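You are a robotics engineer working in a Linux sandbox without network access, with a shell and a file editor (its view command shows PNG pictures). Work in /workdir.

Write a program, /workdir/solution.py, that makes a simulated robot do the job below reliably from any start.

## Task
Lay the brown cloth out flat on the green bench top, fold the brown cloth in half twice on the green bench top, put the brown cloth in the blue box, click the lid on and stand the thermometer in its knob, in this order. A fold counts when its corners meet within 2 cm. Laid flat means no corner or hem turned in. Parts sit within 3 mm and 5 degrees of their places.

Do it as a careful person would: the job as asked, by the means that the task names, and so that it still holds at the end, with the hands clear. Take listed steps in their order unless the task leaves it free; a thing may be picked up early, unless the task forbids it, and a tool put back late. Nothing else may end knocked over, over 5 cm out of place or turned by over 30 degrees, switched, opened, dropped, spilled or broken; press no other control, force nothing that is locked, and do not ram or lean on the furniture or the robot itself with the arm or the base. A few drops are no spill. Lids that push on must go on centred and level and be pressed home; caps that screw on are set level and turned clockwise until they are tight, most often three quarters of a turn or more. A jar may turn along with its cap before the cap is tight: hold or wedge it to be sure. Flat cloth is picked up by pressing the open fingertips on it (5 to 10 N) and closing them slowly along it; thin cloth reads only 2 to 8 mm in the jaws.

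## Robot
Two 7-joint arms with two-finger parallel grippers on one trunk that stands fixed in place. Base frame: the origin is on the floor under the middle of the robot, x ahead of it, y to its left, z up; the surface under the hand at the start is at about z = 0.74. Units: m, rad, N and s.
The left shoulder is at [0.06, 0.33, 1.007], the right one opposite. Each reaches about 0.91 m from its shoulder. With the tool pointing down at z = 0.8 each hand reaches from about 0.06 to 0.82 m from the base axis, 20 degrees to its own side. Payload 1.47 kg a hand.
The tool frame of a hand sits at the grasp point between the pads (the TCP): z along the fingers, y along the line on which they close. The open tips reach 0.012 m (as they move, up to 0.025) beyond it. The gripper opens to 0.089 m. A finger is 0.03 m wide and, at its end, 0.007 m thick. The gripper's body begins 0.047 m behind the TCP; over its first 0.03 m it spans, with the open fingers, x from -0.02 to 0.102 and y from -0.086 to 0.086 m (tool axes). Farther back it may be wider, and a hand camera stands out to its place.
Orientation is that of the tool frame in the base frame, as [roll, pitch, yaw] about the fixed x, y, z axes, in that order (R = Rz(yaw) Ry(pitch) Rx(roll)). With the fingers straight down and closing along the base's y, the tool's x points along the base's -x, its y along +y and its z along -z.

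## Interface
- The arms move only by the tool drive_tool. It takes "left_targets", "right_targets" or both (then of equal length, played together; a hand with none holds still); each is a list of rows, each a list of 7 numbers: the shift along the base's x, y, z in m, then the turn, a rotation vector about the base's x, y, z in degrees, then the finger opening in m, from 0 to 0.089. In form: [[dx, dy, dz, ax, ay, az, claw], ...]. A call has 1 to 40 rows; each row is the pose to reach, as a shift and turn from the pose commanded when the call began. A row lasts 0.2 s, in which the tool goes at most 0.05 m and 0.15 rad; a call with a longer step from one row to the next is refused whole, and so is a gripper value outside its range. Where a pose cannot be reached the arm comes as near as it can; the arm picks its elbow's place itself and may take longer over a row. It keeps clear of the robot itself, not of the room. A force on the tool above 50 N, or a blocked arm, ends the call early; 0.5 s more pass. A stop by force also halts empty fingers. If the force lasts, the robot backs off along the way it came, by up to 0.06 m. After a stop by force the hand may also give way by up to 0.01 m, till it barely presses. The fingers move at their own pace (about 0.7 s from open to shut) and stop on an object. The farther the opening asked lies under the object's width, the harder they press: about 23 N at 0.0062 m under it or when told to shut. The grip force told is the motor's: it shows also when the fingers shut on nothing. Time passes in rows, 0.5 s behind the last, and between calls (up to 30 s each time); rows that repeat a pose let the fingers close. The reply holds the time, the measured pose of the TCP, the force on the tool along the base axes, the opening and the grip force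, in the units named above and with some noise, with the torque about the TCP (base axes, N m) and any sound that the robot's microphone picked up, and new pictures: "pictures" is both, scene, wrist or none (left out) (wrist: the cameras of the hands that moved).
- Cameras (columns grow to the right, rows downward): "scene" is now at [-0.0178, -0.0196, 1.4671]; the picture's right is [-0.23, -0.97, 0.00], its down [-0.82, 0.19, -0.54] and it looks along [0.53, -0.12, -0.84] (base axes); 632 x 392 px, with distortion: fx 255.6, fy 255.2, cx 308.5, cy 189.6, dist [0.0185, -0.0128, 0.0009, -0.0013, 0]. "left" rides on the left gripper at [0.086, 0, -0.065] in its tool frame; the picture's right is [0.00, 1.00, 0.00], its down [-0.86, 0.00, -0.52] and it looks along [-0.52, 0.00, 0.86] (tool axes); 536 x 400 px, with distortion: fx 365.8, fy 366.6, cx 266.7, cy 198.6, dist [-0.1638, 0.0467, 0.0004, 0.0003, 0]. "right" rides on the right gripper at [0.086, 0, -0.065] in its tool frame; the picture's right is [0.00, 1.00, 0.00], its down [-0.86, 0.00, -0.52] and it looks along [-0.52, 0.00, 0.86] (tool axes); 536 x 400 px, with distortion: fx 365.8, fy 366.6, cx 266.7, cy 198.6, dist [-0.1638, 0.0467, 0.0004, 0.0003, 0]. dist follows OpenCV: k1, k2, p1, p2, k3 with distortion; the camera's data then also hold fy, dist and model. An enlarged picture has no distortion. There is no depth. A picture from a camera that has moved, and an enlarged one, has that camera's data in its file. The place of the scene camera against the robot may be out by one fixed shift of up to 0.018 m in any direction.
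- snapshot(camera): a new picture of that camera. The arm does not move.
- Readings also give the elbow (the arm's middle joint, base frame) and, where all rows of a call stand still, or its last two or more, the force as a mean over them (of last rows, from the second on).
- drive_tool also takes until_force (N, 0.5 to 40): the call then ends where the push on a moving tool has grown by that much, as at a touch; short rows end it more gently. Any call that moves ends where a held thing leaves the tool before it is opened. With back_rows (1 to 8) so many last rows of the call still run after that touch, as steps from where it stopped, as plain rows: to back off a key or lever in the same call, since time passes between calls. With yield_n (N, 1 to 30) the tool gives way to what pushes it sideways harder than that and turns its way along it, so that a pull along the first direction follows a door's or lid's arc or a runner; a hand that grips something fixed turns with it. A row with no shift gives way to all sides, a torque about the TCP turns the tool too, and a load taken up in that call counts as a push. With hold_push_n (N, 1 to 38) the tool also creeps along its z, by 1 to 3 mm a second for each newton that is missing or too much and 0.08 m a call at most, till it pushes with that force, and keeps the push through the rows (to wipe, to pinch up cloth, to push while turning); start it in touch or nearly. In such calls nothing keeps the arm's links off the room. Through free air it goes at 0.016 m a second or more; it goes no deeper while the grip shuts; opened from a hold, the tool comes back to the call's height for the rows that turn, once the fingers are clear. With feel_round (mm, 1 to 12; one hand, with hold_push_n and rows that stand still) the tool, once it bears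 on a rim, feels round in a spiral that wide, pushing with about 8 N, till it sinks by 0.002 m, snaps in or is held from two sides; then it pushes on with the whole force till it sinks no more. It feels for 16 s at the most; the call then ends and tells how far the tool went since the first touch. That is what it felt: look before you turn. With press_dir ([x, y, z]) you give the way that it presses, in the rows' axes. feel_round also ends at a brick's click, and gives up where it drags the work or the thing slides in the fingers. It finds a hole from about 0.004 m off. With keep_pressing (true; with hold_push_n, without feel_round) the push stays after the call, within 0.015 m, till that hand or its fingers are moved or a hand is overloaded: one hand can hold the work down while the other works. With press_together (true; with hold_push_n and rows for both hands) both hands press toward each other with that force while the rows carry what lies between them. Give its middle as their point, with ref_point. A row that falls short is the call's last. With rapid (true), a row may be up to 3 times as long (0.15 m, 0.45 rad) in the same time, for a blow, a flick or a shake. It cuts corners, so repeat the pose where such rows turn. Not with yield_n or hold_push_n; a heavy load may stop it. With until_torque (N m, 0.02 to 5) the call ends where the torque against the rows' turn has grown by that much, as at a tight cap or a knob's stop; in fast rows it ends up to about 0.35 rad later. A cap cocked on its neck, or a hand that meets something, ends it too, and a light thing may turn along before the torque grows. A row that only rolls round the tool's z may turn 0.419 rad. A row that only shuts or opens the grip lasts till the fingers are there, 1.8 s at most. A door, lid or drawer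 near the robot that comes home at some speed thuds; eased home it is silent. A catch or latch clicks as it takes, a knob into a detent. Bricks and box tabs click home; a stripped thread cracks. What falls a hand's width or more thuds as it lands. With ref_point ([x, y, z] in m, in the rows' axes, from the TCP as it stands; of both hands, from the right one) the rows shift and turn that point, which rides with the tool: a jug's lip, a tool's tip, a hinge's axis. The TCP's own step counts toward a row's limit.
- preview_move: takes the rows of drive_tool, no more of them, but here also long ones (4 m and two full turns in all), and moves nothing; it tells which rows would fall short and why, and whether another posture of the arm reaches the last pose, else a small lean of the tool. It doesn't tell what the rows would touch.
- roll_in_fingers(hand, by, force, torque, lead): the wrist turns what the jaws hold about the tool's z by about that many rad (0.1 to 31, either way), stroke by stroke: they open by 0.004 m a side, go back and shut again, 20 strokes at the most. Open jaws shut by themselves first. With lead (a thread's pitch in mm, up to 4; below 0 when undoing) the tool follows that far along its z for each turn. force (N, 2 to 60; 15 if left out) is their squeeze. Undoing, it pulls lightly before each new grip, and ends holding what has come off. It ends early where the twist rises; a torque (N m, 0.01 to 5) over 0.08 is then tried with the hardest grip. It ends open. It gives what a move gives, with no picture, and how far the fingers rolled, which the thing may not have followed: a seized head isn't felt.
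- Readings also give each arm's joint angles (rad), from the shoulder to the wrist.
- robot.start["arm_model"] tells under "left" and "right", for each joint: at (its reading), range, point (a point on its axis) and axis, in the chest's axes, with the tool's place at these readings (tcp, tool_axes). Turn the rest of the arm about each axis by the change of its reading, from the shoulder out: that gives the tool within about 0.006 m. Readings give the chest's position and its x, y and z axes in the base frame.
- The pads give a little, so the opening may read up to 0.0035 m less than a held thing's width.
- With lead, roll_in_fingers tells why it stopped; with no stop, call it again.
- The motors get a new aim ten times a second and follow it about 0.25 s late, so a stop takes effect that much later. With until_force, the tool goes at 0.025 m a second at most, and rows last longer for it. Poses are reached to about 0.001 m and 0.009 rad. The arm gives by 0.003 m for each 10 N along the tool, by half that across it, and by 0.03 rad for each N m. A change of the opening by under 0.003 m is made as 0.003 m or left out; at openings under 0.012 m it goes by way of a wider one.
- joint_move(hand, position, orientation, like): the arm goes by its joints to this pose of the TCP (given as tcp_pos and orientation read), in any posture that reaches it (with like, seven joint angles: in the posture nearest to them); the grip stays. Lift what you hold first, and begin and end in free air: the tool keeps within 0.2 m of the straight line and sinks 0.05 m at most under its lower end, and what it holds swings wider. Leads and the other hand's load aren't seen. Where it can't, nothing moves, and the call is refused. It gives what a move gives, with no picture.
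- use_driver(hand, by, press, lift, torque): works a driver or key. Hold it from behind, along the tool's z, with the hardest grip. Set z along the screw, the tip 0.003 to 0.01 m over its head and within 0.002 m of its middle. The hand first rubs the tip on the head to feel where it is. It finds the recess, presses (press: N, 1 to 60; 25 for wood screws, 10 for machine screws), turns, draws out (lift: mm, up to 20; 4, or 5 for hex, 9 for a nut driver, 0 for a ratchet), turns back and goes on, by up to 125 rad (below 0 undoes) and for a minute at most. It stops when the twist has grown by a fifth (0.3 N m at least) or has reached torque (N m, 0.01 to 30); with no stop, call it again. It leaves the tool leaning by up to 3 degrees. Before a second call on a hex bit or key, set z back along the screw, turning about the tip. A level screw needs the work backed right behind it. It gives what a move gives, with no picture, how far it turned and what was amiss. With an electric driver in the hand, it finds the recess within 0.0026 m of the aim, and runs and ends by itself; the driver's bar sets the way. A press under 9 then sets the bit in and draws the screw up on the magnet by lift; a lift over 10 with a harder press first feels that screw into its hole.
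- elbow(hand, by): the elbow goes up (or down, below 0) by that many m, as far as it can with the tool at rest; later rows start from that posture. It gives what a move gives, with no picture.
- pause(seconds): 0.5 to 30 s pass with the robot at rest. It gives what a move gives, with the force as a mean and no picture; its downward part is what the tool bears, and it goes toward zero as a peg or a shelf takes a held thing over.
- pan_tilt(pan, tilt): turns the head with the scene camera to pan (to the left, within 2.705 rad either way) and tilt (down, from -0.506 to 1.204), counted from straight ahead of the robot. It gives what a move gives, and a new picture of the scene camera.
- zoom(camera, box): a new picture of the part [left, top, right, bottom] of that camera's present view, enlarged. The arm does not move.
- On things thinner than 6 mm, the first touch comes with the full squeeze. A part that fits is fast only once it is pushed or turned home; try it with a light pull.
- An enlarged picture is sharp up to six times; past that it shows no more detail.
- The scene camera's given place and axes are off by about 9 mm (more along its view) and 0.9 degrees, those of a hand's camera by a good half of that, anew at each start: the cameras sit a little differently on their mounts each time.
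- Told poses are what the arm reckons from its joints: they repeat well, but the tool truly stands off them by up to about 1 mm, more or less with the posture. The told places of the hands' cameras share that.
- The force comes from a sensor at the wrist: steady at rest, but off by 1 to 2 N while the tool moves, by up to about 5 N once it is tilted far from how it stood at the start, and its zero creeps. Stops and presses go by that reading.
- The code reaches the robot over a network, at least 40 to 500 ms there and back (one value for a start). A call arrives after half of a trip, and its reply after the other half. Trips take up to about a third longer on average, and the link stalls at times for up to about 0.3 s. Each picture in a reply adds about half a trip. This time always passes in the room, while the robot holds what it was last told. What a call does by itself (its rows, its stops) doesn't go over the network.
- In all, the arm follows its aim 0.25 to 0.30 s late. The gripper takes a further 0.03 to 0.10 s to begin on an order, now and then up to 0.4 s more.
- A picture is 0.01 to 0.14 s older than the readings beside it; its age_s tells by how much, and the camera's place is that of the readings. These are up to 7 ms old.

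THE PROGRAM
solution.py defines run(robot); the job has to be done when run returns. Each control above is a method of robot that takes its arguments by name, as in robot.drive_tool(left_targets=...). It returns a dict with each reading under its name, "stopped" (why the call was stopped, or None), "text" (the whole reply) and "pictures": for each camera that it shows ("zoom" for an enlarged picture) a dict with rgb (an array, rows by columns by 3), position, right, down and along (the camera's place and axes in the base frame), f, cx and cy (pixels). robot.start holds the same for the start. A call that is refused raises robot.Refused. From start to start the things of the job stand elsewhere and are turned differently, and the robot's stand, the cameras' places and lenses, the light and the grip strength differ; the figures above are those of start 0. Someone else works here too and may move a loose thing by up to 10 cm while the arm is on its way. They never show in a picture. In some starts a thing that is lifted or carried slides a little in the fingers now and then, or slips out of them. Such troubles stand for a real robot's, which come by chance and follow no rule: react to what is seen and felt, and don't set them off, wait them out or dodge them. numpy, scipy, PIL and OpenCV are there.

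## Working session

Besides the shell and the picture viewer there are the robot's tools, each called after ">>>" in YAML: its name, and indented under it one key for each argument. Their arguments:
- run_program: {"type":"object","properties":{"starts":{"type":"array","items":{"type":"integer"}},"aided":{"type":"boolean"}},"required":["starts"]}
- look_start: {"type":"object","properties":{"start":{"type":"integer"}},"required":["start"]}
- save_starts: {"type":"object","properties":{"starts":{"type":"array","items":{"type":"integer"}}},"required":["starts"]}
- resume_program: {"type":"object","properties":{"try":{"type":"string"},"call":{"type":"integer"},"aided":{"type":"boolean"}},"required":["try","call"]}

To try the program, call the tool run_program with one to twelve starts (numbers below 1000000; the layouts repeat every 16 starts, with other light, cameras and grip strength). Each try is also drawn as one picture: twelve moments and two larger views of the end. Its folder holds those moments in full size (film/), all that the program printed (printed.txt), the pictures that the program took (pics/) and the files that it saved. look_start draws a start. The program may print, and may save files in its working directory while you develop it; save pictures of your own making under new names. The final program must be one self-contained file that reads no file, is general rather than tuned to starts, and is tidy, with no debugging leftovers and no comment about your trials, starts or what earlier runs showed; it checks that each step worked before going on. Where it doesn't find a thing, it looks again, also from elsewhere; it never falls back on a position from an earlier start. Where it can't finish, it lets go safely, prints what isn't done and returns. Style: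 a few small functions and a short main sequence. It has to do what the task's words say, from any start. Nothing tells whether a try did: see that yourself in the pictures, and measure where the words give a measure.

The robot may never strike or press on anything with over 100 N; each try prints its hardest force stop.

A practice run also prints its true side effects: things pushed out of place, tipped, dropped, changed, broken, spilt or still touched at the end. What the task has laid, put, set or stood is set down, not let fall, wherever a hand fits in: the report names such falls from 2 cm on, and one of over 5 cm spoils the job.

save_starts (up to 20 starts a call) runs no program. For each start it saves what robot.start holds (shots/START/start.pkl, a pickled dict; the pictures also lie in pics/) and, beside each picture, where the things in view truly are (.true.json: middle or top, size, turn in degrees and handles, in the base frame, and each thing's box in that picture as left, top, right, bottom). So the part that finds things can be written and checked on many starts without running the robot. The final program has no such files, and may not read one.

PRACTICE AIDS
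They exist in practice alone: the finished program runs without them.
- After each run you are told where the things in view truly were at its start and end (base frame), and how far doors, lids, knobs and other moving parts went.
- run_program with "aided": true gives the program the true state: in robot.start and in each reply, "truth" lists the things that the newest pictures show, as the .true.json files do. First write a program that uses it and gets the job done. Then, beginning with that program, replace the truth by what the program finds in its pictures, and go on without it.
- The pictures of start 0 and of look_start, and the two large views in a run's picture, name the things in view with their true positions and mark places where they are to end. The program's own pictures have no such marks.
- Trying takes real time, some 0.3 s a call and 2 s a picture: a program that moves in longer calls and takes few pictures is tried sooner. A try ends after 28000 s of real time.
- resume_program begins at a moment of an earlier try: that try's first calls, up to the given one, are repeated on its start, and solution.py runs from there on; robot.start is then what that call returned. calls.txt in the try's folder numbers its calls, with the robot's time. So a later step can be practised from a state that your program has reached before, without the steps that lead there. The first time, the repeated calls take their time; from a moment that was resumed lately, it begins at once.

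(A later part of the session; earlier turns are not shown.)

```bash
cd /workdir && cat dev/cloth.py
```

```text
# ------------------------------------------------------------------ handling the cloth

CLOTH = 0.32
TIP = 0.025            # how far nearly shut fingertips reach beyond the TCP
HEAP = 0.55 * CLOTH ** 2    # under this area the cloth is a heap


def see_cloth(rig, world):
    """The cloth's shape in an enlarged scene picture."""
    scene = rig.look("scene")
    found = blobs(scene.mask("brown") & grown(scene.region([at(p, BENCH) for p in world.bench]), 8), 100)
    if not found:
        raise Failed("the cloth is not in view")
    points = scene.on_plane(found[0], BENCH)
    view = rig.zoom(scene, [at(p, BENCH) for d in range(0, 360, 90) for p in points + 0.025 * direction(d)])
    cloth = shape_of(view, cloth_outline(view))
    dbg_cloth(); dbg_save("cloth", (view, cloth.line, TRUTH.get("brown cloth")))  #DBG
    dbg("   SEEN sides", cloth.sides, "blunt %.4f dent %.4f bulge %.4f area %.3f" % (cloth.blunt, cloth.dent, cloth.bulge, cloth.area / CLOTH ** 2))  #DBG
    return cloth


def footprint(pose):
    """The hand and its camera, seen from above, as points round their outline."""
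    half = 0.048 + pose.grip / 2
    shape = [(-0.04, -0.03), (-0.02, -half), (0.02, -half), (0.112, -0.025), (0.112, 0.025), (0.02, half),
             (-0.02, half), (-0.04, 0.03)]
    return pose.rot.apply([(x, y, -0.07) for x, y in shape])[:, :2] + pose.pos[:2]


def nip(point, closing, jaw=0.036, turn=0.0, slide=(0, 0), rock=(0, 0), again=(0, 0), plies=2):
    """A pinch: where, along which line and how wide; how the hand is to turn later, slides and rocks as it shuts and
    shifts for another try; and how many plies it has to catch."""
    return SimpleNamespace(point=point, closing=closing, jaw=jaw, turn=turn, slide=np.array(slide, float), rock=np.array(rock, float),
                           again=np.array(again, float), plies=plies, aside=np.zeros(2), pose=None)


def waiting(pose, lean):
    """The pose in which a hand that has pinched leans out of the other one's way."""
    return pose.but(lean=lean, grip=0.0).placing([0, 0, TIP], pose.point([0, 0, TIP]) + 0.025 * UP) if lean.any() else pose


def aim(world, nips):
    """Gives each pinch its pose, turned off its line no more than clearance needs; returns a cost."""
    box = solid("box", world.box)
    options = []
    for hand, n in nips.items():
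        options.append([])
        for off, flip in itertools.product((0, 15, -15, 30, -30, 45, -45, 90), (90, -90)):
            pose = Pose(at(n.point, BENCH + TIP), wrist_yaw(hand, heading(n.closing) + flip + off), grip=n.jaw)
            twist = max(abs(yaw - 150 * SIDE[hand]) for yaw in (pose.yaw, pose.yaw + n.turn))
            cost = abs(off) / 45 + abs(pose.yaw + n.turn - 90 * SIDE[hand]) / 400 + max(0, twist - 160) / 5
            room = min(gap(footprint(p), box) for p in (pose, waiting(pose, n.aside)))
            options[-1].append((cost + 200 * max(0, 0.012 - room), pose, footprint(waiting(pose, n.aside))))

    def total(choice):
        near = gap(choice[0][2], choice[1][2]) if len(choice) > 1 else 1
        return sum(c[0] for c in choice) + 200 * max(0, 0.012 - near)

    best = min(itertools.product(*options), key=total)
    for n, (_, pose, _) in zip(nips.values(), best):
        n.pose = pose
    return total(best)


def press(rig, strokes, force, rows, **options):
    """Keeps the fingertips pressed down while each hand goes from its first pose to its second, by these parts."""
    rig.call("drive_tool", hold_push_n=force, press_dir=[0, 0, -1], **options,
             pictures="wrist" if P.get("pics") else "none",  #DBG
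             **{h + "_targets": [rig.row(start, start.toward(end, part)) for part in rows] for h, (start, end) in strokes.items()})
    rig.grip.update({h: end.grip for h, (_, end) in strokes.items()})


def holds(rig, hand, plies=1):
    return rig.width(hand) > 0.00082 * plies


def hover(rig, nips, cloth=None):
    """Brings the hands over their pinches; makes sure that the cloth, if given, still lies as it was seen."""
    rig.go({h: [above(h, n.pose), n.pose.moved([0, 0, 0.04])] for h, n in nips.items()})
    if cloth:
        scene = rig.look("scene")
        known = grown(scene.region([at(p, BENCH) for p in cloth.line]), 3)
        near = scene.region(slab(np.r_[cloth.line.mean(0), 0], CLOTH + 0.15, BENCH))
        stray = grown(scene.mask("brown") & near & ~known, -1).sum()
        dbg("   stray", stray); dbg_cloth("hover")  #DBG
        if stray > 40:
            raise Failed("the cloth has been moved")


def pinch(rig, nips, tries=3):
    """Presses the open fingertips on the cloth, closes them along it and lifts; tries again where too little stays."""
    grips = {h: (n.pose, n.slide) for h, n in nips.items()}
    for force in (8, 10, 10)[:tries]:
        rig.go({h: [pose.moved(dz * UP) for dz in (0.025, 0.005)] for h, (pose, _) in grips.items()}, step=0.012)
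        press(rig, {h: (pose, pose) for h, (pose, _) in grips.items()}, force, [0] * 7)
        count = 12 if any(slide.any() for _, slide in grips.values()) else 7
        press(rig, {h: (pose, pose.but(lean=pose.lean + nips[h].rock, grip=0.0).placing([0, 0, TIP], pose.point([0, 0, TIP]) + at(slide, 0)))
                    for h, (pose, slide) in grips.items()}, force, np.r_[1:count + 1, count] / count)
        rig.move({h: rig.pose(h).moved(0.02 * UP) for h in grips}, step=0.012, rest=1,
                 pictures="wrist" if P.get("pics") else "none",  #DBG
                 )
        grips = {h: (pose.moved(at(slide + nips[h].again, 0), grip=pose.grip + 0.006), np.zeros(2))
                 for h, (pose, slide) in grips.items() if not holds(rig, h, nips[h].plies)}
        if not grips:
            return
    raise Failed("the fingers do not catch the cloth")


class Hang:
    """The cloth hanging from the hands that have pinched it; it is moved by the middle between their fingertips."""

    def __init__(self, rig, nips, turn=0.0, lean_apart=True):
        self.rig, self.nips, self.turn, self.lean_apart = rig, nips, turn, lean_apart and len(nips) > 1
        self.yaws = {h: rig.pose(h).yaw for h in nips}
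        self.middle = np.mean(self.tips(), axis=0)
        self.sides = {h: heading(tip - self.middle) for h, tip in zip(nips, self.tips())}
        self.half = np.linalg.norm(self.tips()[0] - self.middle) - 0.002

    def tips(self):
        return [self.rig.pose(h).point([0, 0, TIP])[:2] for h in self.nips]

    def poses(self, xy, z, part=1.0, slack=0.0):
        """The hands' poses with this part of the turn made; where they are close, they lean apart."""
        poses, apart = {}, np.clip(500 * (0.09 - self.half), 0, 20) * self.lean_apart
        for hand, n in self.nips.items():
            side = direction(self.sides[hand] + part * self.turn)
            tip = at(xy + (self.half - slack) * side, z)
            lean = reach_lean(hand, tip + [0, 0, TIP]) - apart * side
            poses[hand] = Pose(tip, self.yaws[hand] + part * n.turn, lean, 0.0).placing([0, 0, TIP], tip)
        return poses

    def through(self, *steps, **options):
        """Moves through these steps, and makes sure that every hand still holds the cloth."""
        poses = [self.poses(*step) for step in steps]
        self.rig.go({h: [p[h] for p in poses] for h in self.nips}, **options,
                    pictures="both" if P.get("pics") else "none",  #DBG
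                    )
        if not all(holds(self.rig, h) for h in self.nips):
            raise Failed("the cloth has slipped out of the fingers")

    def lift(self, goal, z):
        """Lifts straight up at first, then goes on toward the goal while it turns; far out the hands leave slack."""
        low, slack = min(z - 0.04, BENCH + 0.14), np.clip(self.half - 0.1, 0, 0.012) * (z > BENCH + 0.25)
        self.through(*[(self.middle + k * (goal - self.middle), low + min(1, 1.5 * k) * (z - low), k, k * slack)
                       for k in (0, 0.25, 0.5, 0.75, 1)], step=0.025, rest=2)

    def tauten(self, xy, z, widest, part=1.0):
        """Draws the hands apart till the cloth between them is taut."""
        self.half = max(widest, self.half + 0.006)
        self.rig.move(self.poses(xy, z, part), step=0.005, until_force=2.5)
        self.half = np.linalg.norm(np.subtract(*self.tips())) / 2 - 0.002
        dbg("half", self.half)  #DBG

    def lay(self, start, end, length, height):
        """Sweeps the lower edge onto the bench at `start`, so that it trails, and lays the rest down toward `end`."""
        way, drag = unit(end - start), np.linalg.norm(end - start) - length
        sweep = min(0.035, drag / 2)
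        self.through((start + way * 0.005, BENCH + length + 0.003), (start + way * 2.4 * sweep, BENCH + length - sweep),
                     (end - way * 0.035, BENCH + height + 0.015), (end, BENCH + height), step=0.02)


def hang_and_lay(rig, nips, turn, end, way, length, drag, widest, height):
    """Lifts the pinched cloth till it hangs, turns it, and lays it along `way` with the held edge ending at `end`."""
    hang, top = Hang(rig, nips, turn), BENCH + length + 0.035
    while drag > 0.03 and any(stretch_of(h, p.pos) > 0.755 for h, p in hang.poses(end - way * (length + drag), top).items()):
        drag -= 0.01
    start = end - way * (length + drag)
    if hang.half < 0.09:
        hang.through((hang.middle, BENCH + 0.12, 0), step=0.025, rest=2)
        hang.tauten(hang.middle, BENCH + 0.12, 0.095, 0)
    hang.lift(start, top)
    hang.tauten(start, top, widest)
    if P.get("hang"): rig.zoom(rig.look("scene"), [at(start + [dx, dy], z) for dx in (-0.05, 0.05) for dy in (-0.2, 0.2) for z in (BENCH, top + 0.03)]); dbg_cloth()  #DBG
    hang.lay(start, end, length, height)


def smooth_out(rig, nips):
    """Undoes the pinches, drawing the cloth outward; only on a free corner do the fingers press, lest they crease it."""
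    down = {h: rig.pose(h).but(pos=at(rig.pose(h).pos, BENCH + TIP + (0 if n.free and not holds(rig, h, 4) else 0.012)))
            for h, n in nips.items()}
    outward = {h: -Rot.from_euler("z", n.turn, degrees=True).apply(at(n.inward * (n.jaw / 2 + 0.002), 0)) for h, n in nips.items()}
    rig.go({h: [down[h]] + [down[h].moved(k * outward[h], grip=min(1, 0.2 + k) * n.jaw) for k in np.arange(1, 7) / 6]
            for h, n in nips.items()}, step=0.006, rest=1)
    dbg("   smooth", [rig.force(h)[2] for h in nips])  #DBG
    rig.go({h: rig.pose(h).moved(0.06 * UP) for h in nips}, step=0.02)


def slip_off(rig, shifts):
    """Opens the fingers a little and draws them off the standing crease, so that it falls their way."""
    poses = {h: rig.pose(h).but(grip=0.018) for h in shifts}
    rig.go(poses, rest=2,
           pictures="wrist" if P.get("pics") else "none",  #DBG
           )
    rig.move({h: [p.moved(at(shifts[h], 0.004)), p.moved(at(shifts[h], 0.05))] for h, p in poses.items()}, step=0.012)


# ------------------------------------------------------------------ spreading and folding

def corner_nip(tip, hem, slide):
    """A pinch on the diagonal of a free corner."""
    inward = unit(tip.ahead + tip.behind)
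    n = nip(tip.pos + P["diag"] * inward, across(inward), P["jaw"], slide=slide * P["jaw"] / 2 * inward, again=0.004 * inward)
    n.hem, n.inward, n.free = hem, inward, True
    return n


def hem_nip(edge, hem, inward, slide):
    """A pinch just inside a hem, closing along it."""
    n = nip(edge + 0.014 * inward, hem, 0.04, slide=slide * 0.012 * hem, again=0.012 * inward)
    n.hem, n.inward, n.free = hem, hem, False
    return n


def heap_ends(cloth):
    """Pairs of pinches at tips of a heap, each with how unlike the two ends of one hem they look."""
    line, hull = cloth.line, cv2.convexHull(np.float32(cloth.line))

    def end(tip, sense):
        if tip.doubt < 1 and abs(tip.ahead @ tip.behind) < 0.45:
            return corner_nip(tip, tip.ahead if sense > 0 else tip.behind, False)
        before, edge, after = (line[(tip.index + sense * k) % len(line)] for k in (10, 20, 30))
        return hem_nip(edge, unit(after - before), sense * across(unit(after - before)), False)

    for a, b in itertools.permutations(cloth.tips, 2):
        between = np.arange(a.index, a.index + (b.index - a.index) % len(line)) % len(line)
        notch = max(cv2.pointPolygonTest(hull, (float(x), float(y)), True) for x, y in line[between])
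        if len(between) * SPACING < 0.45:
            yield (min(a.doubt, 1.8) + min(b.doubt, 1.8) + 8 * abs(len(between) * SPACING - 0.29) + 60 * notch
                   + 6 * cloth.rough[between].mean(), end(a, 1), end(b, -1))


def square_ends(cloth):
    """Pairs of pinches on each side of a spread cloth, with a cost: a sound hem opposite a tucked one costs least."""
    square, runs = square_round(cloth), np.arange(0, FULL, 0.005)

    def nearest(corner, hem):
        distances = np.linalg.norm((corner + runs[:, None] * hem)[:, None] - cloth.line, axis=2)
        return distances.min(1), distances.argmin(1)

    def end(corner, hem, inward):
        for tip in cloth.tips:
            if np.linalg.norm(tip.pos - corner) < 0.016 and tip.doubt < 1.5 and unit(tip.ahead + tip.behind) @ unit(hem + inward) > 0.95:
                return tip.doubt / 2, corner_nip(tip, hem, True)
        depth, index = nearest(corner, hem)
        costs = {k: 0.5 + 8 * runs[k] + 80 * depth[k - 7:k + 5].max() + 2 * cloth.rough[index[k - 6:k + 6]].mean() for k in range(7, 28)}
        k = min(costs, key=costs.get)
        return costs[k], hem_nip(cloth.line[index[k]], hem, inward, True)

    hems = [unit(square[k - 3] - square[k]) for k in range(4)]
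    lacks = [min(nearest(corner, hem)[0].mean(), 0.03) for corner, hem in zip(square, hems)]
    for k, hem in enumerate(hems):
        (first, a), (second, b) = end(square[k], hem, across(hem)), end(square[k - 3], -hem, across(hem))
        yield first + second + 80 * (lacks[k] - lacks[k - 2]), a, b


def hem_plans(world, cloth):
    """Ways to take the cloth by both ends of one hem, as (cost, pinches, turn, way), the likeliest first."""
    pairs = [(cost + 4, a, b) for cost, a, b in heap_ends(cloth)] + (list(square_ends(cloth)) if cloth.area > HEAP else [])
    plans = []
    for cost, *ends in pairs:
        cost += sum(world.shun for n in ends for p in world.let_go if np.linalg.norm(n.point - p) < 0.05)
        span = ends[0].point - ends[1].point
        if np.linalg.norm(span) < 0.09:
            continue
        for hands, way in ((("left", "right"), -1), (("right", "left"), 1)):
            way *= -1 if P["flip"] and cloth.area < HEAP else 1
            nips = {h: SimpleNamespace(**vars(n)) for h, n in zip(hands, ends)}
            turn = wrapped(90 - heading(nips["left"].point - nips["right"].point))
            for h, n in nips.items():
                n.turn = turn + wrapped(-90 * SIDE[h] - heading(n.hem) - turn)
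            if np.linalg.norm(span) < 0.175:
                nips["left"].aside = 25 * unit(nips["right"].point - nips["left"].point)
            reach = max(stretch_of(h, n.point) for h, n in nips.items())
            if abs(turn) < 115 and reach < 0.715:
                plans.append((cost + reach + abs(turn) / 300, nips, turn, np.array([way, 0.0])))
    plans = [(cost + aim(world, nips), nips, *rest) for cost, nips, *rest in sorted(plans, key=lambda p: p[0])[:6]]
    return sorted(plans, key=lambda p: p[0])


def trail_out(rig, world, hand):
    """Lets the cloth hang from this hand alone and draws it down across the work place."""
    other = "left" if hand == "right" else "right"
    rig.move({other: rig.pose(other).but(grip=0.03)}, rest=2)
    rig.park(other)
    hang, half = Hang(rig, {hand: nip(None, None)}), np.array([0.15, 0.15 * SIDE[hand]])
    hang.through((hang.middle, max(rig.pose(hand).pos[2], BENCH + 0.2)), (world.middle + 0.5 * half, BENCH + 0.44),
                 (world.middle + 1.1 * half, BENCH + 0.41), (world.middle - half, BENCH + 0.015), step=0.03)
    slip_off(rig, {hand: -0.1 * half})


def fetch(rig, world, cloth):
    """Takes a cloth that offers no hem by one of its tips, by feel, and lays it out at the work place."""
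    options = []
    for tip, hand in itertools.product(cloth.tips, SIDE):
        inward = unit(tip.ahead + tip.behind)
        nips = {hand: nip(tip.pos + 0.03 * inward, across(inward), 0.04, again=0.012 * inward)}
        options.append((aim(world, nips) + tip.doubt + 20 * max(0, stretch_of(hand, tip.pos) - 0.68), hand, nips[hand]))
    _, hand, n = min(options, key=lambda option: option[0])
    pose = n.pose.but(lean=reach_lean(hand, n.pose.pos)).placing([0, 0, TIP], at(n.point, BENCH))
    rig.go({hand: [above(hand, pose), pose.moved(0.11 * UP)]})
    rig.move({hand: pose}, step=0.01, until_force=4)
    n.pose = rig.pose(hand)
    pinch(rig, {hand: n})
    trail_out(rig, world, hand)


def turns(nips):
    """The groups in which the hands pinch: together, or one after the other where they are close."""
    return [{hand: nips[hand]} for hand in SIDE] if nips["left"].aside.any() else [nips]


def can_pinch(rig, nips):
    paths = {hand: [rig.pose(hand)] for hand in nips}
    for group, (hand, n) in itertools.product(turns(nips), nips.items()):
        paths[hand] += [above(hand, n.pose), waiting(n.pose, n.aside)] if hand in group else paths[hand][-1:] * 2
    return rig.reaches({hand: path[1:] for hand, path in paths.items()})


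def spread_once(rig, world, cloth):
    """Hangs the cloth from a hem and lays it out."""
    plans = hem_plans(world, cloth)
    dbg("plans", [(round(c, 2), n["left"].point, n["right"].point, int(t), w[0]) for c, n, t, w in plans[:3]])  #DBG
    for _, nips, turn, way in plans:
        if can_pinch(rig, nips):
            break
    else:
        return fetch(rig, world, cloth)
    dbg("   TAKE", {h: (n.point, n.jaw, int(n.turn)) for h, n in nips.items()}, way)  #DBG
    for group in turns(nips):
        hover(rig, group, cloth)
        pinch(rig, group)
        cloth = None
        if len(group) == 1 and "left" in group:
            rig.go({"left": waiting(rig.pose("left").moved(-0.015 * UP), nips["left"].aside)})
    widest = 0.125 if all(n.free for n in nips.values()) else 0.14
    hang_and_lay(rig, nips, turn, world.middle + way * 0.125, way, 0.28, P["drag"], widest, height=0.012)
    smooth_out(rig, nips)


def room_for(world, cloth, way):
    """How far the cloth can go this way and stay on the bench, clear of the other things and within reach."""
    others = [(solid("box", world.box), 0.025), (solid("stand", world.stand), 0.008), (solid("lid", world.lid), 0.005),
              (rings(at(world.thermometer, 0), [(0, 0.03)]), 0.02)]

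    def margins(shift):
        line, corners = cloth.line + shift, cloth.corners + shift
        return np.array([gap(line, other) - least for other, least in others]
                        + [inset(world, line).min() - 0.005, line[:, 0].min() - 0.25]
                        + [0.745 - min(stretch_of(hand, corner) for hand in SIDE) for corner in corners])

    least = np.minimum(margins(0), 0) - 0.002
    return next((run for run in np.arange(0, 0.16, 0.005) if (margins((run + 0.005) * way) < least).any()), 0.16)


def drag_shift(world, cloth):
    """The shift that leaves most of what is missing from the square trailing behind; None if there is none."""
    square = square_round(cloth)
    rim = np.linspace(square, np.roll(square, -1, 0), 30, axis=1)
    lacks = np.array([[max(-inside(cloth, point) - 0.003, 0) for point in side] for side in rim])
    inward = np.array([across(unit(side[-1] - side[0])) for side in rim])
    options = []
    for way in direction(heading(inward[0]) + np.arange(0, 360, 45)).T:
        run = min(room_for(world, cloth, way), 0.05 + 3 * lacks[inward @ way > 0.5].max())
        undone = np.clip(run * (inward @ way)[:, None] / 2, -lacks, lacks)
        options.append(((undone * lacks).sum() * (run > 0.035), run * way))
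    gain, shift = max(options, key=lambda option: option[0])
    dbg("   drag gain %.5f" % gain, shift, lacks.max(1))  #DBG
    return shift if gain > 5e-5 else None


def drag_out(rig, world, cloth):
    """Presses on the cloth's leading edge and slides it along the bench, so that what is tucked under rolls out."""
    shift = drag_shift(world, cloth)
    point = max((cloth.middle + run * unit(shift) for run in np.arange(0, 0.25, 0.003)),
                key=lambda p: (inside(cloth, p) > 0.018) * (p - cloth.middle) @ shift)
    hand = min(SIDE, key=lambda h: stretch_of(h, point + shift))
    nips = {hand: nip(point + shift, across(shift), 0.012)}
    aim(world, nips)
    lean = max((reach_lean(hand, at(p, BENCH)) for p in (point, point + shift)), key=np.linalg.norm)
    nips[hand].pose = nips[hand].pose.but(lean=lean).placing([0, 0, TIP], at(point, BENCH + np.linalg.norm(lean) / 4000))
    hover(rig, nips, cloth)
    rig.go({hand: nips[hand].pose.moved(0.005 * UP)}, step=0.012)
    press(rig, {hand: (nips[hand].pose, nips[hand].pose.moved(at(shift, 0)))}, 5, np.r_[[0] * 5, np.linspace(0, 1, 16), 1])


def brush_corners(rig, world, cloth):
    """At each blunt corner one finger holds the cloth down while the other, a little raised, strokes the tip outward."""
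    for corner, blunt in zip(cloth.corners, cloth.blunts):
        if blunt > 0.0065:
            inward, stroke = unit(cloth.middle - corner), 2 * blunt + 0.03
            hand = min(SIDE, key=lambda h: stretch_of(h, corner))
            nips = {hand: nip(corner + (stroke - 0.008) * inward, inward, stroke)}
            aim(world, nips)
            pose = nips[hand].pose = nips[hand].pose.but(lean=-P["brush"] * inward, grip=0.012)
            hover(rig, nips)
            rig.go({hand: pose.moved(0.005 * UP)}, step=0.012)
            press(rig, {hand: (pose, pose.moved(at(-inward * (stroke - 0.012) / 2, 0), grip=stroke))}, 5, np.r_[[0] * 6, np.linspace(0, 1, 14)])
            rig.park(hand)


def is_clear(world, point):
    """Whether there is room for the fingers at this point of the bench."""
    return inset(world, point)[0] > 0.005 and all(gap(point, solid(name, getattr(world, name))) > least
                                                  for name, least in (("box", 0.055), ("lid", 0.02), ("stand", 0.02)))


def flaws(world, cloth):
    """Where the cloth falls short of the full square, and how to mend it: (worth, middle, way, reach, lack, pull)."""
    square = square_round(cloth)
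    middle, runs, found = square.mean(0), np.arange(0, 0.25, 0.002), []
    for point in np.linspace(square, np.roll(square, -1, 0), 5)[:4].reshape(-1, 2):
        way, depth = unit(point - middle), -inside(cloth, point)
        if depth > 0.007:
            edge = max(run * (inside(cloth, middle + run * way) > 0) for run in runs)
            back = max(run * (inside(cloth, middle - run * way) > 0.02) for run in runs)
            lack = np.linalg.norm(point - middle) - edge
            end = max(run * is_clear(world, middle + run * way) for run in runs[runs < edge + lack + 0.008])
            for pull in (0, min(room_for(world, cloth, -way), 2 * lack + 0.035)):
                tried = sum(1 for w, p in world.tried if w @ way > 0.85 and bool(p) == bool(pull))
                worth = depth * 0.1 ** tried * (P["wpull"] * (pull > 0.04) if pull else P["wstroke"])
                start = edge - (min(lack - 0.004, pull / 2 - 0.01) if pull else lack + 0.015)
                found.append(SimpleNamespace(worth=worth, way=way, pull=pull, hold=middle - back * way, lack=lack,
                                             start=middle + max(start, 0.18 - back) * way, end=middle + end * way))
    return sorted((f for f in found if f.worth > 0.006), key=lambda f: -f.worth)


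def pressing(hand, n, *points):
    """The pinch's pose with the fingertips on the bench at the first point, leaning enough to reach them all."""
    lean = max((reach_lean(hand, at(p, BENCH)) for p in points), key=np.linalg.norm)
    return n.pose.but(lean=lean).placing([0, 0, TIP], at(points[0], BENCH + np.linalg.norm(lean) / 4000))


def stroke_out(rig, world, cloth):
    """One hand presses on a turned-in part and strokes it outward, or stays on it while the other draws the cloth away."""
    for f in flaws(world, cloth)[:4]:
        world.tried.append((f.way, f.pull))
        ends = (f.start, f.start if f.pull else f.end), (f.hold, f.hold - f.pull * f.way)
        hands = min(itertools.permutations(SIDE), key=lambda hs: max(stretch_of(h, p) for h, e in zip(hs, ends) for p in e))
        nips = {hands[0]: nip(ends[0][1], f.way, 0.004), hands[1]: nip(ends[1][1], across(f.way), 0.012)}
        aim(world, nips)
        for hand, end in zip(hands, ends):
            nips[hand].pose = pressing(hand, nips[hand], *end)
        strokes = {h: (nips[h].pose, nips[h].pose.moved(at(e[1] - e[0], 0))) for h, e in zip(hands, ends)}
        if rig.reaches({h: [above(h, a), a, b] for h, (a, b) in strokes.items()}):
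            break
    else:
        raise Failed("the turned-in part is out of reach")
    dbg("   STROKE", "pull %.3f" % f.pull if f.pull else "stroke", "way %d lack %.3f" % (heading(f.way), f.lack), hands, f.start, f.end, f.hold)  #DBG
    hover(rig, nips, cloth)
    rig.go({h: n.pose.moved(0.006 * UP) for h, n in nips.items()}, step=0.012)
    forces = dict(zip(hands, (P["light"], 12)))
    still, moving = hands if f.pull else hands[::-1]
    press(rig, {still: strokes[still]}, forces[still], [0] * 9, keep_pressing=True)
    press(rig, {moving: strokes[moving]}, forces[moving], np.r_[[0] * 8, np.linspace(0, 1, 24), 1])


def side_middles(cloth, toward):
    """The middles of the cloth's side that faces this way, and of the opposite one."""
    middles = (cloth.corners + np.roll(cloth.corners, -1, 0)) / 2
    first = np.argmax((middles - cloth.middle) @ toward / np.linalg.norm(middles - cloth.middle, axis=1))
    return middles[first], middles[first - 2]
```

```bash
cd /workdir && cat dev/fold.py dev/job.py dev/m1.py dev/m3.py
```

```text
def first_fold(rig, world, cloth):
    """Lifts the cloth by its middle line, so that the halves hang together, and lays them down."""
    left, right = side_middles(cloth, direction(115))
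    bar, way = unit(left - right), direction(80)
    turn = wrapped(170 - heading(bar))
    nips = {hand: nip(end - 0.016 * SIDE[hand] * bar + P["off"] * across(bar), across(bar), 0.036, turn)
            for hand, end in zip(SIDE, (left, right))}
    aim(world, nips)
    hover(rig, nips, cloth)
    pinch(rig, nips)
    hang_and_lay(rig, nips, turn, [max(0.5, world.bench[:, 0].min() + 0.2), 0.6 * world.middle[1] + 0.01] + way * 0.06, way, 0.14, P["drag1"], 0.0, 0.007)
    slip_off(rig, {h: 0.035 * way for h in SIDE})


def scoop(edge, inward, yaw, bite, lean, rock):
    """A grip on an edge: one finger holds the cloth down, the other pushes the edge till it stands up between them."""
    jaw = bite + 0.012
    n = nip(edge + (bite - jaw / 2) * inward, inward, jaw, slide=jaw / 2 * inward, rock=rock * inward)
    n.pose = Pose([0, 0, 0], yaw, lean * inward, jaw).placing([0, 0, TIP], at(n.point, BENCH + 0.002))
    return n


def second_fold(rig, world, cloth):
    """Takes the near end by its corners and lays it over onto the far end."""
    near, far = (dict(zip(SIDE, sorted(pair, key=lambda corner: -corner[1])))
                 for pair in cloth.corners[np.argsort(cloth.corners[:, 0])].reshape(2, 2, 2))
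    inward, way = (across(unit(end["right"] - end["left"])) for end in (near, far))
    bite = P["bite"]
    insets = {"left": P["linset"], "right": 0.016}
    nips = {h: scoop(near[h] - insets[h] * SIDE[h] * across(inward), inward, wrist_yaw(h, heading(inward) - 90 * SIDE[h]), bite, P["slean"], P["rock"])
            for h in SIDE}
    hover(rig, nips, cloth)
    pinch(rig, nips, tries=1)
    dbg_cloth()  #DBG
    turn = wrapped(heading(way) - heading(inward))
    for n in nips.values():
        n.turn = turn
    hang = Hang(rig, nips, turn, lean_apart=False)
    end = far["right"] + (hang.half + 0.018) * across(way) - (bite - P["over"]) * way
    hang.through(*[(hang.middle + k * (end - hang.middle), BENCH + rise, k) for k, rise in
                   ((0.1, 0.035), (0.42, P["top"]), (0.58, P["top"]), (0.9, 0.035), (1, 0.009))], step=0.015)
    dbg_cloth()  #DBG
    slip_off(rig, {h: (bite + 0.005) * way for h in SIDE})


def box_cloth(rig, world, cloth):
    """Takes the folded cloth by its second crease and draws it over the rim into the box."""
    locate(rig, world, "box")
    edge, opposite = side_middles(cloth, [0, -1] if P["grip"] == "hem" else [-1, 0])
    inward, way, bite, half = unit(opposite - edge), direction(wrapped(world.box[2], 90) - 90), P["bite4"], 0.08
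    if P["grip"] == "corner":
        edge = max(cloth.corners, key=lambda corner: corner @ [1, -1])
        inward, way, half = unit(cloth.middle - edge), direction(wrapped(world.box[2], 90) - 45), 0.113
    turn = wrapped(heading(-way) - heading(inward))
    if P["grip"] == "along":
        n = nip(edge + bite * inward, across(inward), P["jaw4"], turn)
        aim(world, {"right": n})
        bite += 0.015
    else:
        n = scoop(edge, inward, wrist_yaw("right", heading(inward) + (-90 if P["grip"] == "crease" else 90)), bite, P["lean4"], P["rock4"])
        n.turn = turn
    hover(rig, {"right": n}, cloth)
    pinch(rig, {"right": n}, tries=1)
    dbg_cloth("held")  #DBG
    hang, middle, length = Hang(rig, {"right": n}), world.box[:2], 2 * half - bite
    hang.lift(middle - (0.12 + half) * way, BENCH + length + 0.06)
    dbg_cloth("hung")  #DBG
    hang.through((middle - 0.06 * way, BENCH + length * 0.8 + 0.055), (middle + 0.02 * way, BENCH + 0.11),
                 (middle + (half + 0.014 - bite) * way, BENCH + BOX_FILL + 0.015), step=0.02)
    dbg_cloth("laid")  #DBG
    if P["grip"] == "along":
        rig.go({"right": [rig.pose("right").but(grip=P["jaw4"])]}, rest=3)
        rig.go({"right": rig.pose("right").moved(0.06 * UP)}, step=0.02)
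    else:
        slip_off(rig, {"right": 0.012 * way})

# ------------------------------------------------------------------ the job

def work_place(world):
    """The middle of a square for the spread cloth, beside the box and clear of the stand."""
    middle = np.array([max(0.35, world.bench[:, 0].min() + 0.035), world.box[1] + 0.2]) + CLOTH / 2
    for _ in range(5):
        middle[0] += 0.01 * (gap(slab(np.r_[middle, 0], CLOTH, 0), solid("stand", world.stand)) < 0.035)
    return middle


def free_place(world, start, outline, obstacles):
    """The place nearest to the start at which outline(place) is on the bench, clear of (obstacle, distance) pairs."""
    def cost(place):
        crowded = sum(max(0, distance - gap(outline(place), obstacle)) for obstacle, distance in obstacles)
        return 50 * crowded + np.linalg.norm(place[:2] - start[:2]) + abs(place[2] - start[2]) / 1000

    places = [start + [dx, dy, turn] for dx in np.arange(-0.12, 0.2, 0.02) for dy in np.arange(0, 0.4, 0.02)
              for turn in {0, -wrapped(start[2], 90)}]
    return min((p for p in places if inset(world, outline(p)).min() > 0.005 and 0.24 < stretch_of("left", p) < 0.7), key=cost)


def make_room(rig, world):
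    """Moves the thermometer and the lid aside where they are in the cloth's way."""
    world.middle = work_place(world)
    locate(rig, world, "lid")
    stand, thermometer = small_things(rig, world)
    swept = slab(np.r_[world.middle, 0], (CLOTH + 0.24, CLOTH + 0.06), 0)
    if gap(thermometer, swept) < 0:
        hand, seen = find_thermometer(rig, world, "left")
        place = free_place(world, np.r_[seen.middle[:2], 0], lambda p: rings(at(p, 0), [(0, 0.05)]),
                           [(swept, 0.04), (stand, 0.015), (solid("lid", world.lid), 0.015)])
        move_thermometer(rig, world, hand, seen, place, upright=False)
        stand, thermometer = small_things(rig, world)
        if gap(thermometer, swept) < 0:
            raise Failed("the thermometer is still in the way")
    needed = slab(np.r_[world.middle + [0.02, 0], 0], CLOTH + 0.12, 0)
    if gap(solid("lid", world.lid), needed) < 0:
        place = free_place(world, world.lid, lambda p: solid("lid", p), [(needed, 0.015), (stand, 0.025), (thermometer, 0.025)])
        dbg("lid to", place)  #DBG
        shift_lid(rig, world, place)
        if gap(solid("lid", world.lid), needed) < -0.03:
            raise Failed("the lid is still in the way")


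FOLDING = [first_fold, second_fold, box_cloth]


def folds_shown(cloth, slack=0.0):
    """How many neat folds the outline shows: 0 for the flat cloth, -1 for none of these."""
    short, long = sorted((cloth.sides[::2], cloth.sides[1::2]), key=sum)
    if abs(cloth.sides - FULL).max() < 0.012 + slack:
        return 0 if max(cloth.blunt, cloth.dent, cloth.bulge / 2) < 0.008 + slack else -1
    if abs(short - 0.159).max() < 0.014 + slack and max(cloth.dent, cloth.bulge) < 0.015 + slack:
        if abs(long - FULL).max() < 0.017 + slack:
            return 1
        if long.max() < 0.178 + slack:
            return 2
    return -1


def in_box(rig, world):
    """Whether the cloth shows inside the box and nowhere else."""
    scene = rig.look("scene")
    view = rig.zoom(scene, solid("box", world.box, 0.06))
    dbg_cloth(); dbg_save("boxed", (view, world.box, TRUTH.get("brown cloth")))  #DBG
    brown, mouth = grown(view.mask("brown"), -2), view.region(slab(world.box, 0.222, BENCH + BOX_RIM))
    return brown[mouth].mean() > 0.15 and (brown & ~mouth & bench_mask(view, world)).sum() < 50


def next_move(world, cloth, last, gained, slack):
    """The move that follows the last one, now that the cloth lies like this."""
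    shown = folds_shown(cloth, slack)
    if shown >= 0 and (shown == 0 or last in FOLDING[shown - 1:shown + 1]):
        return FOLDING[shown]
    return stroke_out if cloth.area > P["open"] * CLOTH ** 2 and flaws(world, cloth) else spread_once


def pack_cloth(rig, world, move=None):
    """Spreads the cloth, folds it twice and lays it in the box; spreads it anew where a fold doesn't come out neat."""
    area, hangs, world.let_go, world.tried = 0, 0, [], []
    for _ in range(P["rounds"]):
        cloth = see_cloth(rig, world)
        gained, area = cloth.area > area + 0.0004, cloth.area
        world.tried = [] if move is spread_once else world.tried[:-1] if gained else world.tried
        if _time.time() - _T0 > P["limit"]: break  #DBG
        move = next_move(world, cloth, move, gained, 0.001 * np.clip(hangs - 4, 0, 6))
        world.shun, hangs = 0.1 if gained else 1.0, hangs + (move is spread_once)
        dbg("STAGE", FOLDING.index(move) if move in FOLDING else -1 - (move is stroke_out), "real %d" % (_time.time() - _T0)); dbg_state(rig, world)  #DBG
        P["pics"] = P["film"] and move in FOLDING  #DBG
        try:
            move(rig, world, cloth)
        except Failed as trouble:
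            dbg("FAILED", trouble)  #DBG
            put_cloth_down(rig, world, move is spread_once and cloth.area < HEAP)
        if move is spread_once:
            world.let_go = [rig.pose(hand).pos[:2] for hand in SIDE]
        rig.park()
        if move is box_cloth and in_box(rig, world):
            return
    raise Failed("the cloth does not come out neat")


def put_cloth_down(rig, world, heap):
    """After a mishap, a heap or a lifted cloth that one hand still holds is drawn out; else it is only let go."""
    for hand in SIDE:
        if rig.grip[hand] == 0 and holds(rig, hand) and (heap or rig.pose(hand).pos[2] > BENCH + 0.1):
            with contextlib.suppress(Failed):
                return trail_out(rig, world, hand)
    let_go(rig)


def let_go(rig):
    """Lowers what the hands still hold till it rests, and opens the fingers."""
    shut = [hand for hand in SIDE if rig.grip[hand] == 0]
    lowered = {hand: rig.pose(hand).but(pos=at(rig.pose(hand).pos, BENCH + TIP)) for hand in shut if holds(rig, hand)}
    if lowered:
        rig.move(lowered, step=0.01, until_force=3)
    if shut:
        rig.move({hand: rig.pose(hand).but(grip=rig.width(hand) + 0.025) for hand in shut}, rest=2)


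def persist(rig, world, step, tries):
    """Does a step, starting it over where it fails; tells whether it got done."""
    for _ in range(tries):
        try:
            step(rig, world)
            rig.park()
            dbg("DONE", step.__name__, "real %d" % (_time.time() - _T0)); dbg_state(rig, world)  #DBG
            return True
        except (Failed, rig.robot.Refused) as trouble:
            print("Trouble:", trouble)
            dbg("FAILED", trouble)  #DBG
            let_go(rig)
            rig.park()
    return False


P=dict(bite4=0.042,off=0.003,pics=False,film=True,drag=0.11,rounds=24,diag=0.037,jaw=0.036,brush=3,lean4=3,drag1=0.095,bite=0.028,slean=2.5,over=0.004,top=0.1,linset=0.016,rock=0,grip="crease",rock4=0,jaw4=0.045,flip=False,wpull=1,wstroke=0.9,light=3,open=0.58,limit=1e9)
def run(robot):
    rig, world = Rig(robot), SimpleNamespace()
    dbg_truth(robot.start)
    steps = [(survey, 3, "finding the things"), (make_room, 4, "making room"), (pack_cloth, 1, "folding and packing the cloth"),
             (close_box, 4, "clicking the lid on"), (stand_in_knob, 4, "standing the thermometer in the knob")]
    for k, (step, tries, _) in enumerate(steps):
        if not persist(rig, world, step, tries):
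            print("Not done:", "; ".join(name for *_, name in steps[k:]))
            return
    print("Done.")
P=dict(bite4=0.042,off=0.003,pics=False,film=True,drag=0.11,rounds=11,diag=0.037,jaw=0.036,brush=3,lean4=3,drag1=0.095,bite=0.028,slean=2.5,over=0.004,top=0.1,linset=0.016,rock=0,grip="crease",rock4=0,jaw4=0.045,flip=False,wpull=1,wstroke=0.9,light=3,open=0.58,limit=1e9)
VARIANTS=__P__
def run(robot):
    import os
    rig, world = Rig(robot), SimpleNamespace()
    dbg_truth(robot.start)
    k=int(np.asarray(robot.start['pictures']['scene']['rgb']).sum())
    m=re.search(r'start(\d+)',os.getcwd())
    if m: k=int(m.group(1))
    for group in VARIANTS['v']: P.update(group[k%len(group)]); dbg('VARIANT',group[k%len(group)],os.getcwd(),k)
    for step,tries in [(survey, 3), (make_room, 4), (pack_cloth, 1)]:
        if not persist(rig, world, step, tries): return
```

```bash
cd /workdir && cat dev/outline.py dev/dbg.py folds.py; ls runs | tail -30; ls runs/049_start3/pics | wc -l; ls runs/049_start3/pics | sed -n 1,400p | tr '\n' ' ' | cut -c1-3000
```

```text
# ------------------------------------------------------------------ the cloth's outline

SPACING = 0.002
FULL = 0.325           # the side of the flat cloth's outline


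def cloth_outline(view):
    """The cloth's outline on the bench, counter-clockwise, a point every SPACING; None if it isn't in view."""
    found = blobs(grown(grown(view.mask("brown"), 2), -2), 300)
    if not found:
        return None
    line = view.on_plane(sharpen(view, found[0], (1, -1, 0)), BENCH + 0.002)
    line = gaussian_filter1d(line, 1.5, axis=0, mode="wrap")
    if cv2.contourArea(np.float32(line), oriented=True) < 0:
        line = line[::-1]
    line = np.vstack([line, line[:1]])
    run = np.r_[0, np.cumsum(np.linalg.norm(np.diff(line, axis=0), axis=1))]
    return np.column_stack([np.interp(np.arange(0, run[-1], SPACING), run, c) for c in line.T])


def bend(line, span):
    """The left turn, in degrees, between the chords to `span` points behind and ahead."""
    behind, ahead = line - np.roll(line, span, 0), np.roll(line, -span, 0) - line
    return wrapped(heading(ahead.T) - heading(behind.T))


def roughness(view, line):
    """For each outline point, how strongly the shading changes just inside it: about 0 on flat cloth, 1 on folds."""
    shade = np.log(cv2.GaussianBlur(view.rgb[..., 0].astype(np.float32), (0, 0), 1.5) + 4)
    scale = view.lens[0, 0] / np.linalg.norm(view.pos - at(line.mean(0), BENCH)) / 1000
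    creases = np.hypot(*np.gradient(shade)) * scale * grown(view.mask("brown"), -4)
    chord = np.roll(line, -5, 0) - np.roll(line, 5, 0)
    inward = across(chord.T).T / np.maximum(np.linalg.norm(chord, axis=1, keepdims=True), 1e-6)
    samples = []
    for depth in np.arange(0.004, 0.026, 0.002):
        where = view.pixels(np.column_stack([line + depth * inward, np.full(len(line), BENCH)])).astype(np.float32)
        samples.append(cv2.remap(creases.astype(np.float32), where[None, :, 0], where[None, :, 1], cv2.INTER_LINEAR)[0])
    return np.minimum(gaussian_filter1d(np.max(samples, axis=0), 3, mode="wrap") / 0.08, 1)


def tips(line, rough):
    """The outline's outward tips, each with its two edges' directions and how unlike a free corner it looks."""
    turning = bend(line, 8)
    found = []
    for i in np.flatnonzero((turning > 30) & (turning == maximum_filter1d(turning, 17, mode="wrap"))):
        point = lambda k: line[(i + k) % len(line)]
        ahead, behind = unit(point(14) - point(3)), unit(point(-14) - point(-3))
        angle = np.degrees(np.arccos(ahead @ behind))
        crooked = sum(np.degrees(np.arccos(np.clip(unit(point(24 * s) - point(13 * s)) @ e, -1, 1)))
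                      for s, e in ((1, ahead), (-1, behind)))
        doubt = abs(angle - 90) / 45 + min(crooked, 60) / 120 + 1.5 * rough[np.arange(i - 15, i + 16) % len(line)].mean()
        found.append(SimpleNamespace(index=i, pos=point(0), ahead=ahead, behind=behind, doubt=doubt))
    return found


def quadrangle(line):
    """The four-sided figure that the outline's straight stretches make, counter-clockwise."""
    rough = cv2.boxPoints(cv2.minAreaRect(np.float32(line))).astype(float)
    rough = rough[np.argsort(heading((rough - rough.mean(0)).T))]
    sides = []
    for a, b in zip(rough, np.roll(rough, -1, 0)):
        along, inward = (line - a) @ (b - a) / np.sum((b - a) ** 2), (line - a) @ across(unit(b - a))
        near = line[(abs(along - 0.5) < 0.42) & (inward < 0.04)]
        if len(near) < 10:
            return rough
        fit = cv2.fitLine(np.float32(near * 1000), cv2.DIST_HUBER, 1.5, 0.01, 0.01)[:, 0]
        sides.append(np.r_[across(fit[:2]), across(fit[:2]) @ fit[2:] / 1000])
    pairs = np.stack([np.roll(sides, 1, 0), sides], 1)
    return np.linalg.solve(pairs[..., :2], pairs[..., 2:])[..., 0]


def shape_of(view, line):
    """The cloth as it lies: its outline, the fitted corners, and how well it fills that figure."""
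    corners = quadrangle(line)
    sides = np.linalg.norm(np.roll(corners, -1, 0) - corners, axis=1)
    off = np.array([cv2.pointPolygonTest(np.float32(corners), (float(x), float(y)), True) for x, y in line])
    blunt = np.array([np.linalg.norm(line - c, axis=1).min() for c in corners])
    rough = roughness(view, line)
    return SimpleNamespace(line=line, rough=rough, tips=tips(line, rough), corners=corners, sides=sides, middle=corners.mean(0),
                           blunts=blunt, blunt=blunt.max(), dent=off.max(), bulge=-off.min(), area=cv2.contourArea(np.float32(line)))


def inside(cloth, point):
    """How far a point lies inside the cloth's outline."""
    return cv2.pointPolygonTest(np.float32(cloth.line), (float(point[0]), float(point[1])), True)


def square_round(cloth):
    """The corners of the full-size square that holds the outline and runs along most of its smooth stretches."""
    tangents = heading((np.roll(cloth.line, -4, 0) - np.roll(cloth.line, 4, 0)).T)

    def two_sides(angle):
        run = cloth.line @ direction(angle)
        weight = (1 - 0.7 * cloth.rough) * (abs(wrapped(tangents - angle + 90, 180)) < 20)
        middles = np.linspace(run.max() - FULL / 2, run.min() + FULL / 2, 60)
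        scores = np.exp(-((abs(run - middles[:, None]) - FULL / 2) / 0.005) ** 2) @ weight
        return scores.max(), middles[scores.argmax()] * direction(angle)

    fits = np.array([two_sides(angle) for angle in range(180)], object).reshape(2, 90, 2).sum(0)
    angle = np.argmax(fits[:, 0])
    return slab(np.r_[fits[angle, 1], angle], FULL, 0)[:, :2]

# ---- debug
import time as _time, pickle as _pickle
_T0=_time.time(); TRUTH={}; _N=[0]
np.set_printoptions(precision=4,suppress=True,linewidth=200)
def dbg(*a):
    with open('log.txt','a') as f: print(*a,file=f)
def dbg_truth(r):
    for t in r.get('truth',[]) or []:
        if 'centre' in t or t['name'] not in TRUTH: TRUTH[t['name']]=t
def dbg_call(s,name,args):
    r=s.last; dbg_truth(r)
    import sys
    f=sys._getframe(2); names=[]
    while f and len(names)<3 and f.f_code.co_name!='run':
        if f.f_code.co_name not in('move','call'): names.append(f.f_code.co_name)
        f=f.f_back
    o=f"[{s.robot._n}] {'<'.join(names)} {name if name!='drive_tool' else ''} t={r['time_s']:.1f}"
    for h in('left','right'):
        if h+'_targets' in args or args.get('hand')==h:
            p=s.pose(h)
            o+=f" | {h[0]} {r[h+'_tcp_pos']} y{p.yaw:.0f} l{np.round(p.lean).astype(int).tolist()} F{r[h+'_contact_force']} w{r[h+'_grip_width']}"+(f" q{np.round(r[h+'_joint angles'],1).tolist()}" if 'park' in names or 'reach' in (r['stopped'] or '') else '')
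    extra=[l.replace("the force on the tool changed by as much as was asked; the commanded pose now lies on the row's line, as far along as the tool got","FORCE").replace("out of reach, approached as far as the arm can","SHORT").replace("; it has an f, cx and cy of its own","")[:260] for l in r['text'].split('\n') if not l.startswith(('left_','right_','time_s','chest','head pan','left joints','right joints'))]
    dbg(o,*extra)
def dbg_save(name,obj):
    _N[0]+=1
    obj=[dict(rgb=o.rgb,told=o.told,lens=o.lens,dist=o.dist,pos=o.pos,axes=o.axes,camera=o.camera) if type(o).__name__=='View' else o for o in obj]
    with open(f'{_N[0]:03d}_{name}.pkl','wb') as f: _pickle.dump(obj,f)
def dbg_cloth(tag=''):
    c=TRUTH.get('brown cloth')
    if c:
        k=np.array(c['own_corners']); d=[int(1000*np.linalg.norm(k[i]-k[j])) for i,j in ((0,1),(1,2),(2,3),(3,0),(0,2),(1,3))]
        dbg('   TRUE cloth',tag,c['own_corners'] if not tag else '',c['lies_open'],c['top_z'],'d',d)

def dbg_state(rig,world):
    dbg('STATE',repr({'world':{k:np.asarray(v).tolist() for k,v in vars(world).items() if k!='tried'},'mounts':{k:v.tolist() for k,v in rig.mounts.items()}}))
def dbg_resume(robot,S):
    rig=Rig(robot); dbg_truth(robot.start); rig.mounts={k:np.array(v) for k,v in S['mounts'].items()}
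    for h in SIDE:
        rig.grip[h]=0.0 if robot.start[h+'_gripper_force']>5 else min(OPEN,robot.start[h+'_grip_width'])
    return rig,SimpleNamespace(**{k:np.array(v) for k,v in S['world'].items()})

def dbg_true(name):
    t=TRUTH.get({'box':'blue box','lid':'white lid','stand':'thermometer stand'}.get(name,name))
    return (t.get('centre'),t.get('yaw'),t.get('tilt')) if t else ''
# folds.py RUNNO... : true corner offsets after each fold (bottom..top order), mm
import sys,re,glob,ast,numpy as np
np.set_printoptions(precision=0,suppress=True)
I=lambda a:' '.join('%3.0f'%x for x in a)
for r in sys.argv[1:]:
  for d in sorted(glob.glob(f'/workdir/runs/{r}_*'),key=lambda d:int(d.split('start')[1])):
    st=None;prev=None;k=None;w='';var='';order=None;name=d.split('/')[-1].replace('start','');last=None;pend=None
    L=list(open(d+'/log.txt'))
    for i,l in enumerate(L):
        if re.match(r'\[\d+\] (pinch|press)<',l) and st is not None and st>=0 and ('press<' not in l or ' w0.0' in l and float(re.findall(r' w(0\.\d+)',l)[0])<0.02): w+=' '+'/'.join('%.1f'%(float(x)*1000) for x in re.findall(r' w(0\.\d+)',l))
        if re.match(r'\[\d+\] through<',l) and st is not None and st>=0: last='/'.join('%.1f'%(float(x)*1000) for x in re.findall(r' w(0\.\d+)',l))
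        if l.startswith('FAILED') and st is not None and st>=0: w+=' FAILED'
        if 'TRUE cloth  [' in l and (i+1>=len(L) or 'SEEN' in L[i+1] or st==2 and 'zoom' in L[i-1] ):
            k=np.array(ast.literal_eval(re.search(r'\[\[.*\]\]',l).group(0)))*1000
            if len(k)<4: continue
            D=np.linalg.norm(k[:,None]-k,axis=2); D2=np.linalg.norm(k[:,None,:2]-k[:,:2],axis=2)
            if st==0:
                j=1 if D[0,1]<D[0,3] else 3
                pairs=sorted([[0,j],[2,4-j]],key=lambda p:k[p,0].mean())   # near, far
                pairs=[sorted(p,key=lambda i:k[i,2]) for p in pairs]
                a=np.array([np.cos(np.radians(-10)),np.sin(np.radians(-10))]); e=np.array([a[1],-a[0]])
                print('%-7s fold1%s>%s  top-bottom (near,far): out %s along %s  z %s  3D %s'%(name,w,last,I([(k[p[1],:2]-k[p[0],:2])@e for p in pairs]),I([(k[p[1],:2]-k[p[0],:2])@a for p in pairs]),I(k[pairs[0]+pairs[1],2]-741),I([D[p[0],p[1]] for p in pairs])))
                order=pairs[1]+pairs[0][::-1]
            elif st in(1,2) and order:
                q=k[order]-k[order].mean(0)
                print('%-7s %s%s>%s  x %s | y %s | z %s  3D %.0f 2D %.0f'%(name,'fold2' if st==1 else 'box  ' if k[:,2].min()>790 else 'miss ',w,last,I(q[:,0]),I(q[:,1]),I(k[order,2]-k[:,2].min()),D.max(),D2.max()),var.split('}')[st-1] if var.count('}')>=st else '')
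            st=None;w=''
        if l.startswith('VARIANT'): var+=re.search(r'{.*}',l).group(0).replace("'",'').replace(': ','=')
        if l.startswith('STAGE'): st=int(l.split()[1]); prev=k; w=''
042_start6
043_start6
044_start6
045_start6
046_start6
047_start0
047_start1
047_start10
047_start11
047_start2
047_start3
047_start4
047_start5
047_start6
047_start7
047_start8
047_start9
048_start4
049_start0
049_start1
049_start10
049_start11
049_start2
049_start3
049_start4
049_start5
049_start6
049_start7
049_start8
049_start9
208
000_left.json 000_left.png 000_right.json 000_right.png 000_scene.json 000_scene.png 003_scene.json 003_scene.png 004_scene.json 004_scene.png 005_zoom.json 005_zoom.png 006_scene.json 006_scene.png 007_zoom.json 007_zoom.png 008_left.json 008_left.png 008_right.json 008_right.png 009_left.json 009_left.png 009_right.json 009_right.png 011_left.json 011_left.png 011_right.json 011_right.png 015_scene.json 015_scene.png 016_scene.json 016_scene.png 017_zoom.json 017_zoom.png 019_scene.json 019_scene.png 020_zoom.json 020_zoom.png 021_scene.json 021_scene.png 022_zoom.json 022_zoom.png 023_scene.json 023_scene.png 024_scene.json 024_scene.png 025_left.json 025_left.png 026_left.json 026_left.png 029_left.json 029_left.png 042_scene.json 042_scene.png 043_zoom.json 043_zoom.png 044_scene.json 044_scene.png 045_scene.json 045_scene.png 046_zoom.json 046_zoom.png 047_scene.json 047_scene.png 049_left.json 049_left.png 061_scene.json 061_scene.png 062_zoom.json 062_zoom.png 064_scene.json 064_scene.png 065_zoom.json 065_zoom.png 068_scene.json 068_scene.png 095_scene.json 095_scene.png 096_zoom.json 096_zoom.png 099_scene.json 099_scene.png 117_scene.json 117_scene.png 118_zoom.json 118_zoom.png 121_scene.json 121_scene.png 127_scene.json 127_scene.png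 128_zoom.json 128_zoom.png 131_scene.json 131_scene.png 138_scene.json 138_scene.png 139_zoom.json 139_zoom.png 142_scene.json 142_scene.png 148_scene.json 148_scene.png 149_zoom.json 149_zoom.png 152_scene.json 152_scene.png 158_scene.json 158_scene.png 159_zoom.json 159_zoom.png 162_scene.json 162_scene.png 167_scene.json 167_scene.png 168_zoom.json 168_zoom.png 171_scene.json 171_scene.png 176_scene.json 176_scene.png 177_zoom.json 177_zoom.png 179_scene.json 179_scene.png 181_left.json 181_left.png 181_right.json 181_right.png 182_left.json 182_left.png 182_right.json 182_right.png 183_left.json 183_left.png 183_right.json 183_right.png 184_left.json 184_left.png 184_right.json 184_right.png 184_scene.json 184_scene.png 186_left.json 186_left.png 186_right.json 186_right.png 186_scene.json 186_scene.png 187_left.json 187_left.png 187_right.json 187_right.png 190_scene.json 190_scene.png 191_zoom.json 191_zoom.png 193_scene.json 193_scene.png 195_left.json 195_left.png 195_right.json 195_right.png 196_left.json 196_left.png 196_right.json 196_right.png 197_left.json 197_left.png 197_right.json 197_right.png 198_left.json 198_left.png 198_right.json 198_right.png 198_scene.json 198_scene.png 199_left.json 199_left.png 199_right.json 199_right.png 204_scene.json 204_scene.png 205_zoom.json 205_zoom.png 206_scene.json 206_scene.png 207_zoom.json 207_zoom.png 209_scene.json 209_scene.png 211_right.json 211_right.png 212_right.json 212_right.png 213_right.json 213_right.png 214_right.json 214_right.png 214_scene.json 214_scene.png 215_right.json 215_right.png 215_scene.json 215_scene.png 219_scene.json 219_scene.png 220_zoom.json 220_zoom.png 
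```

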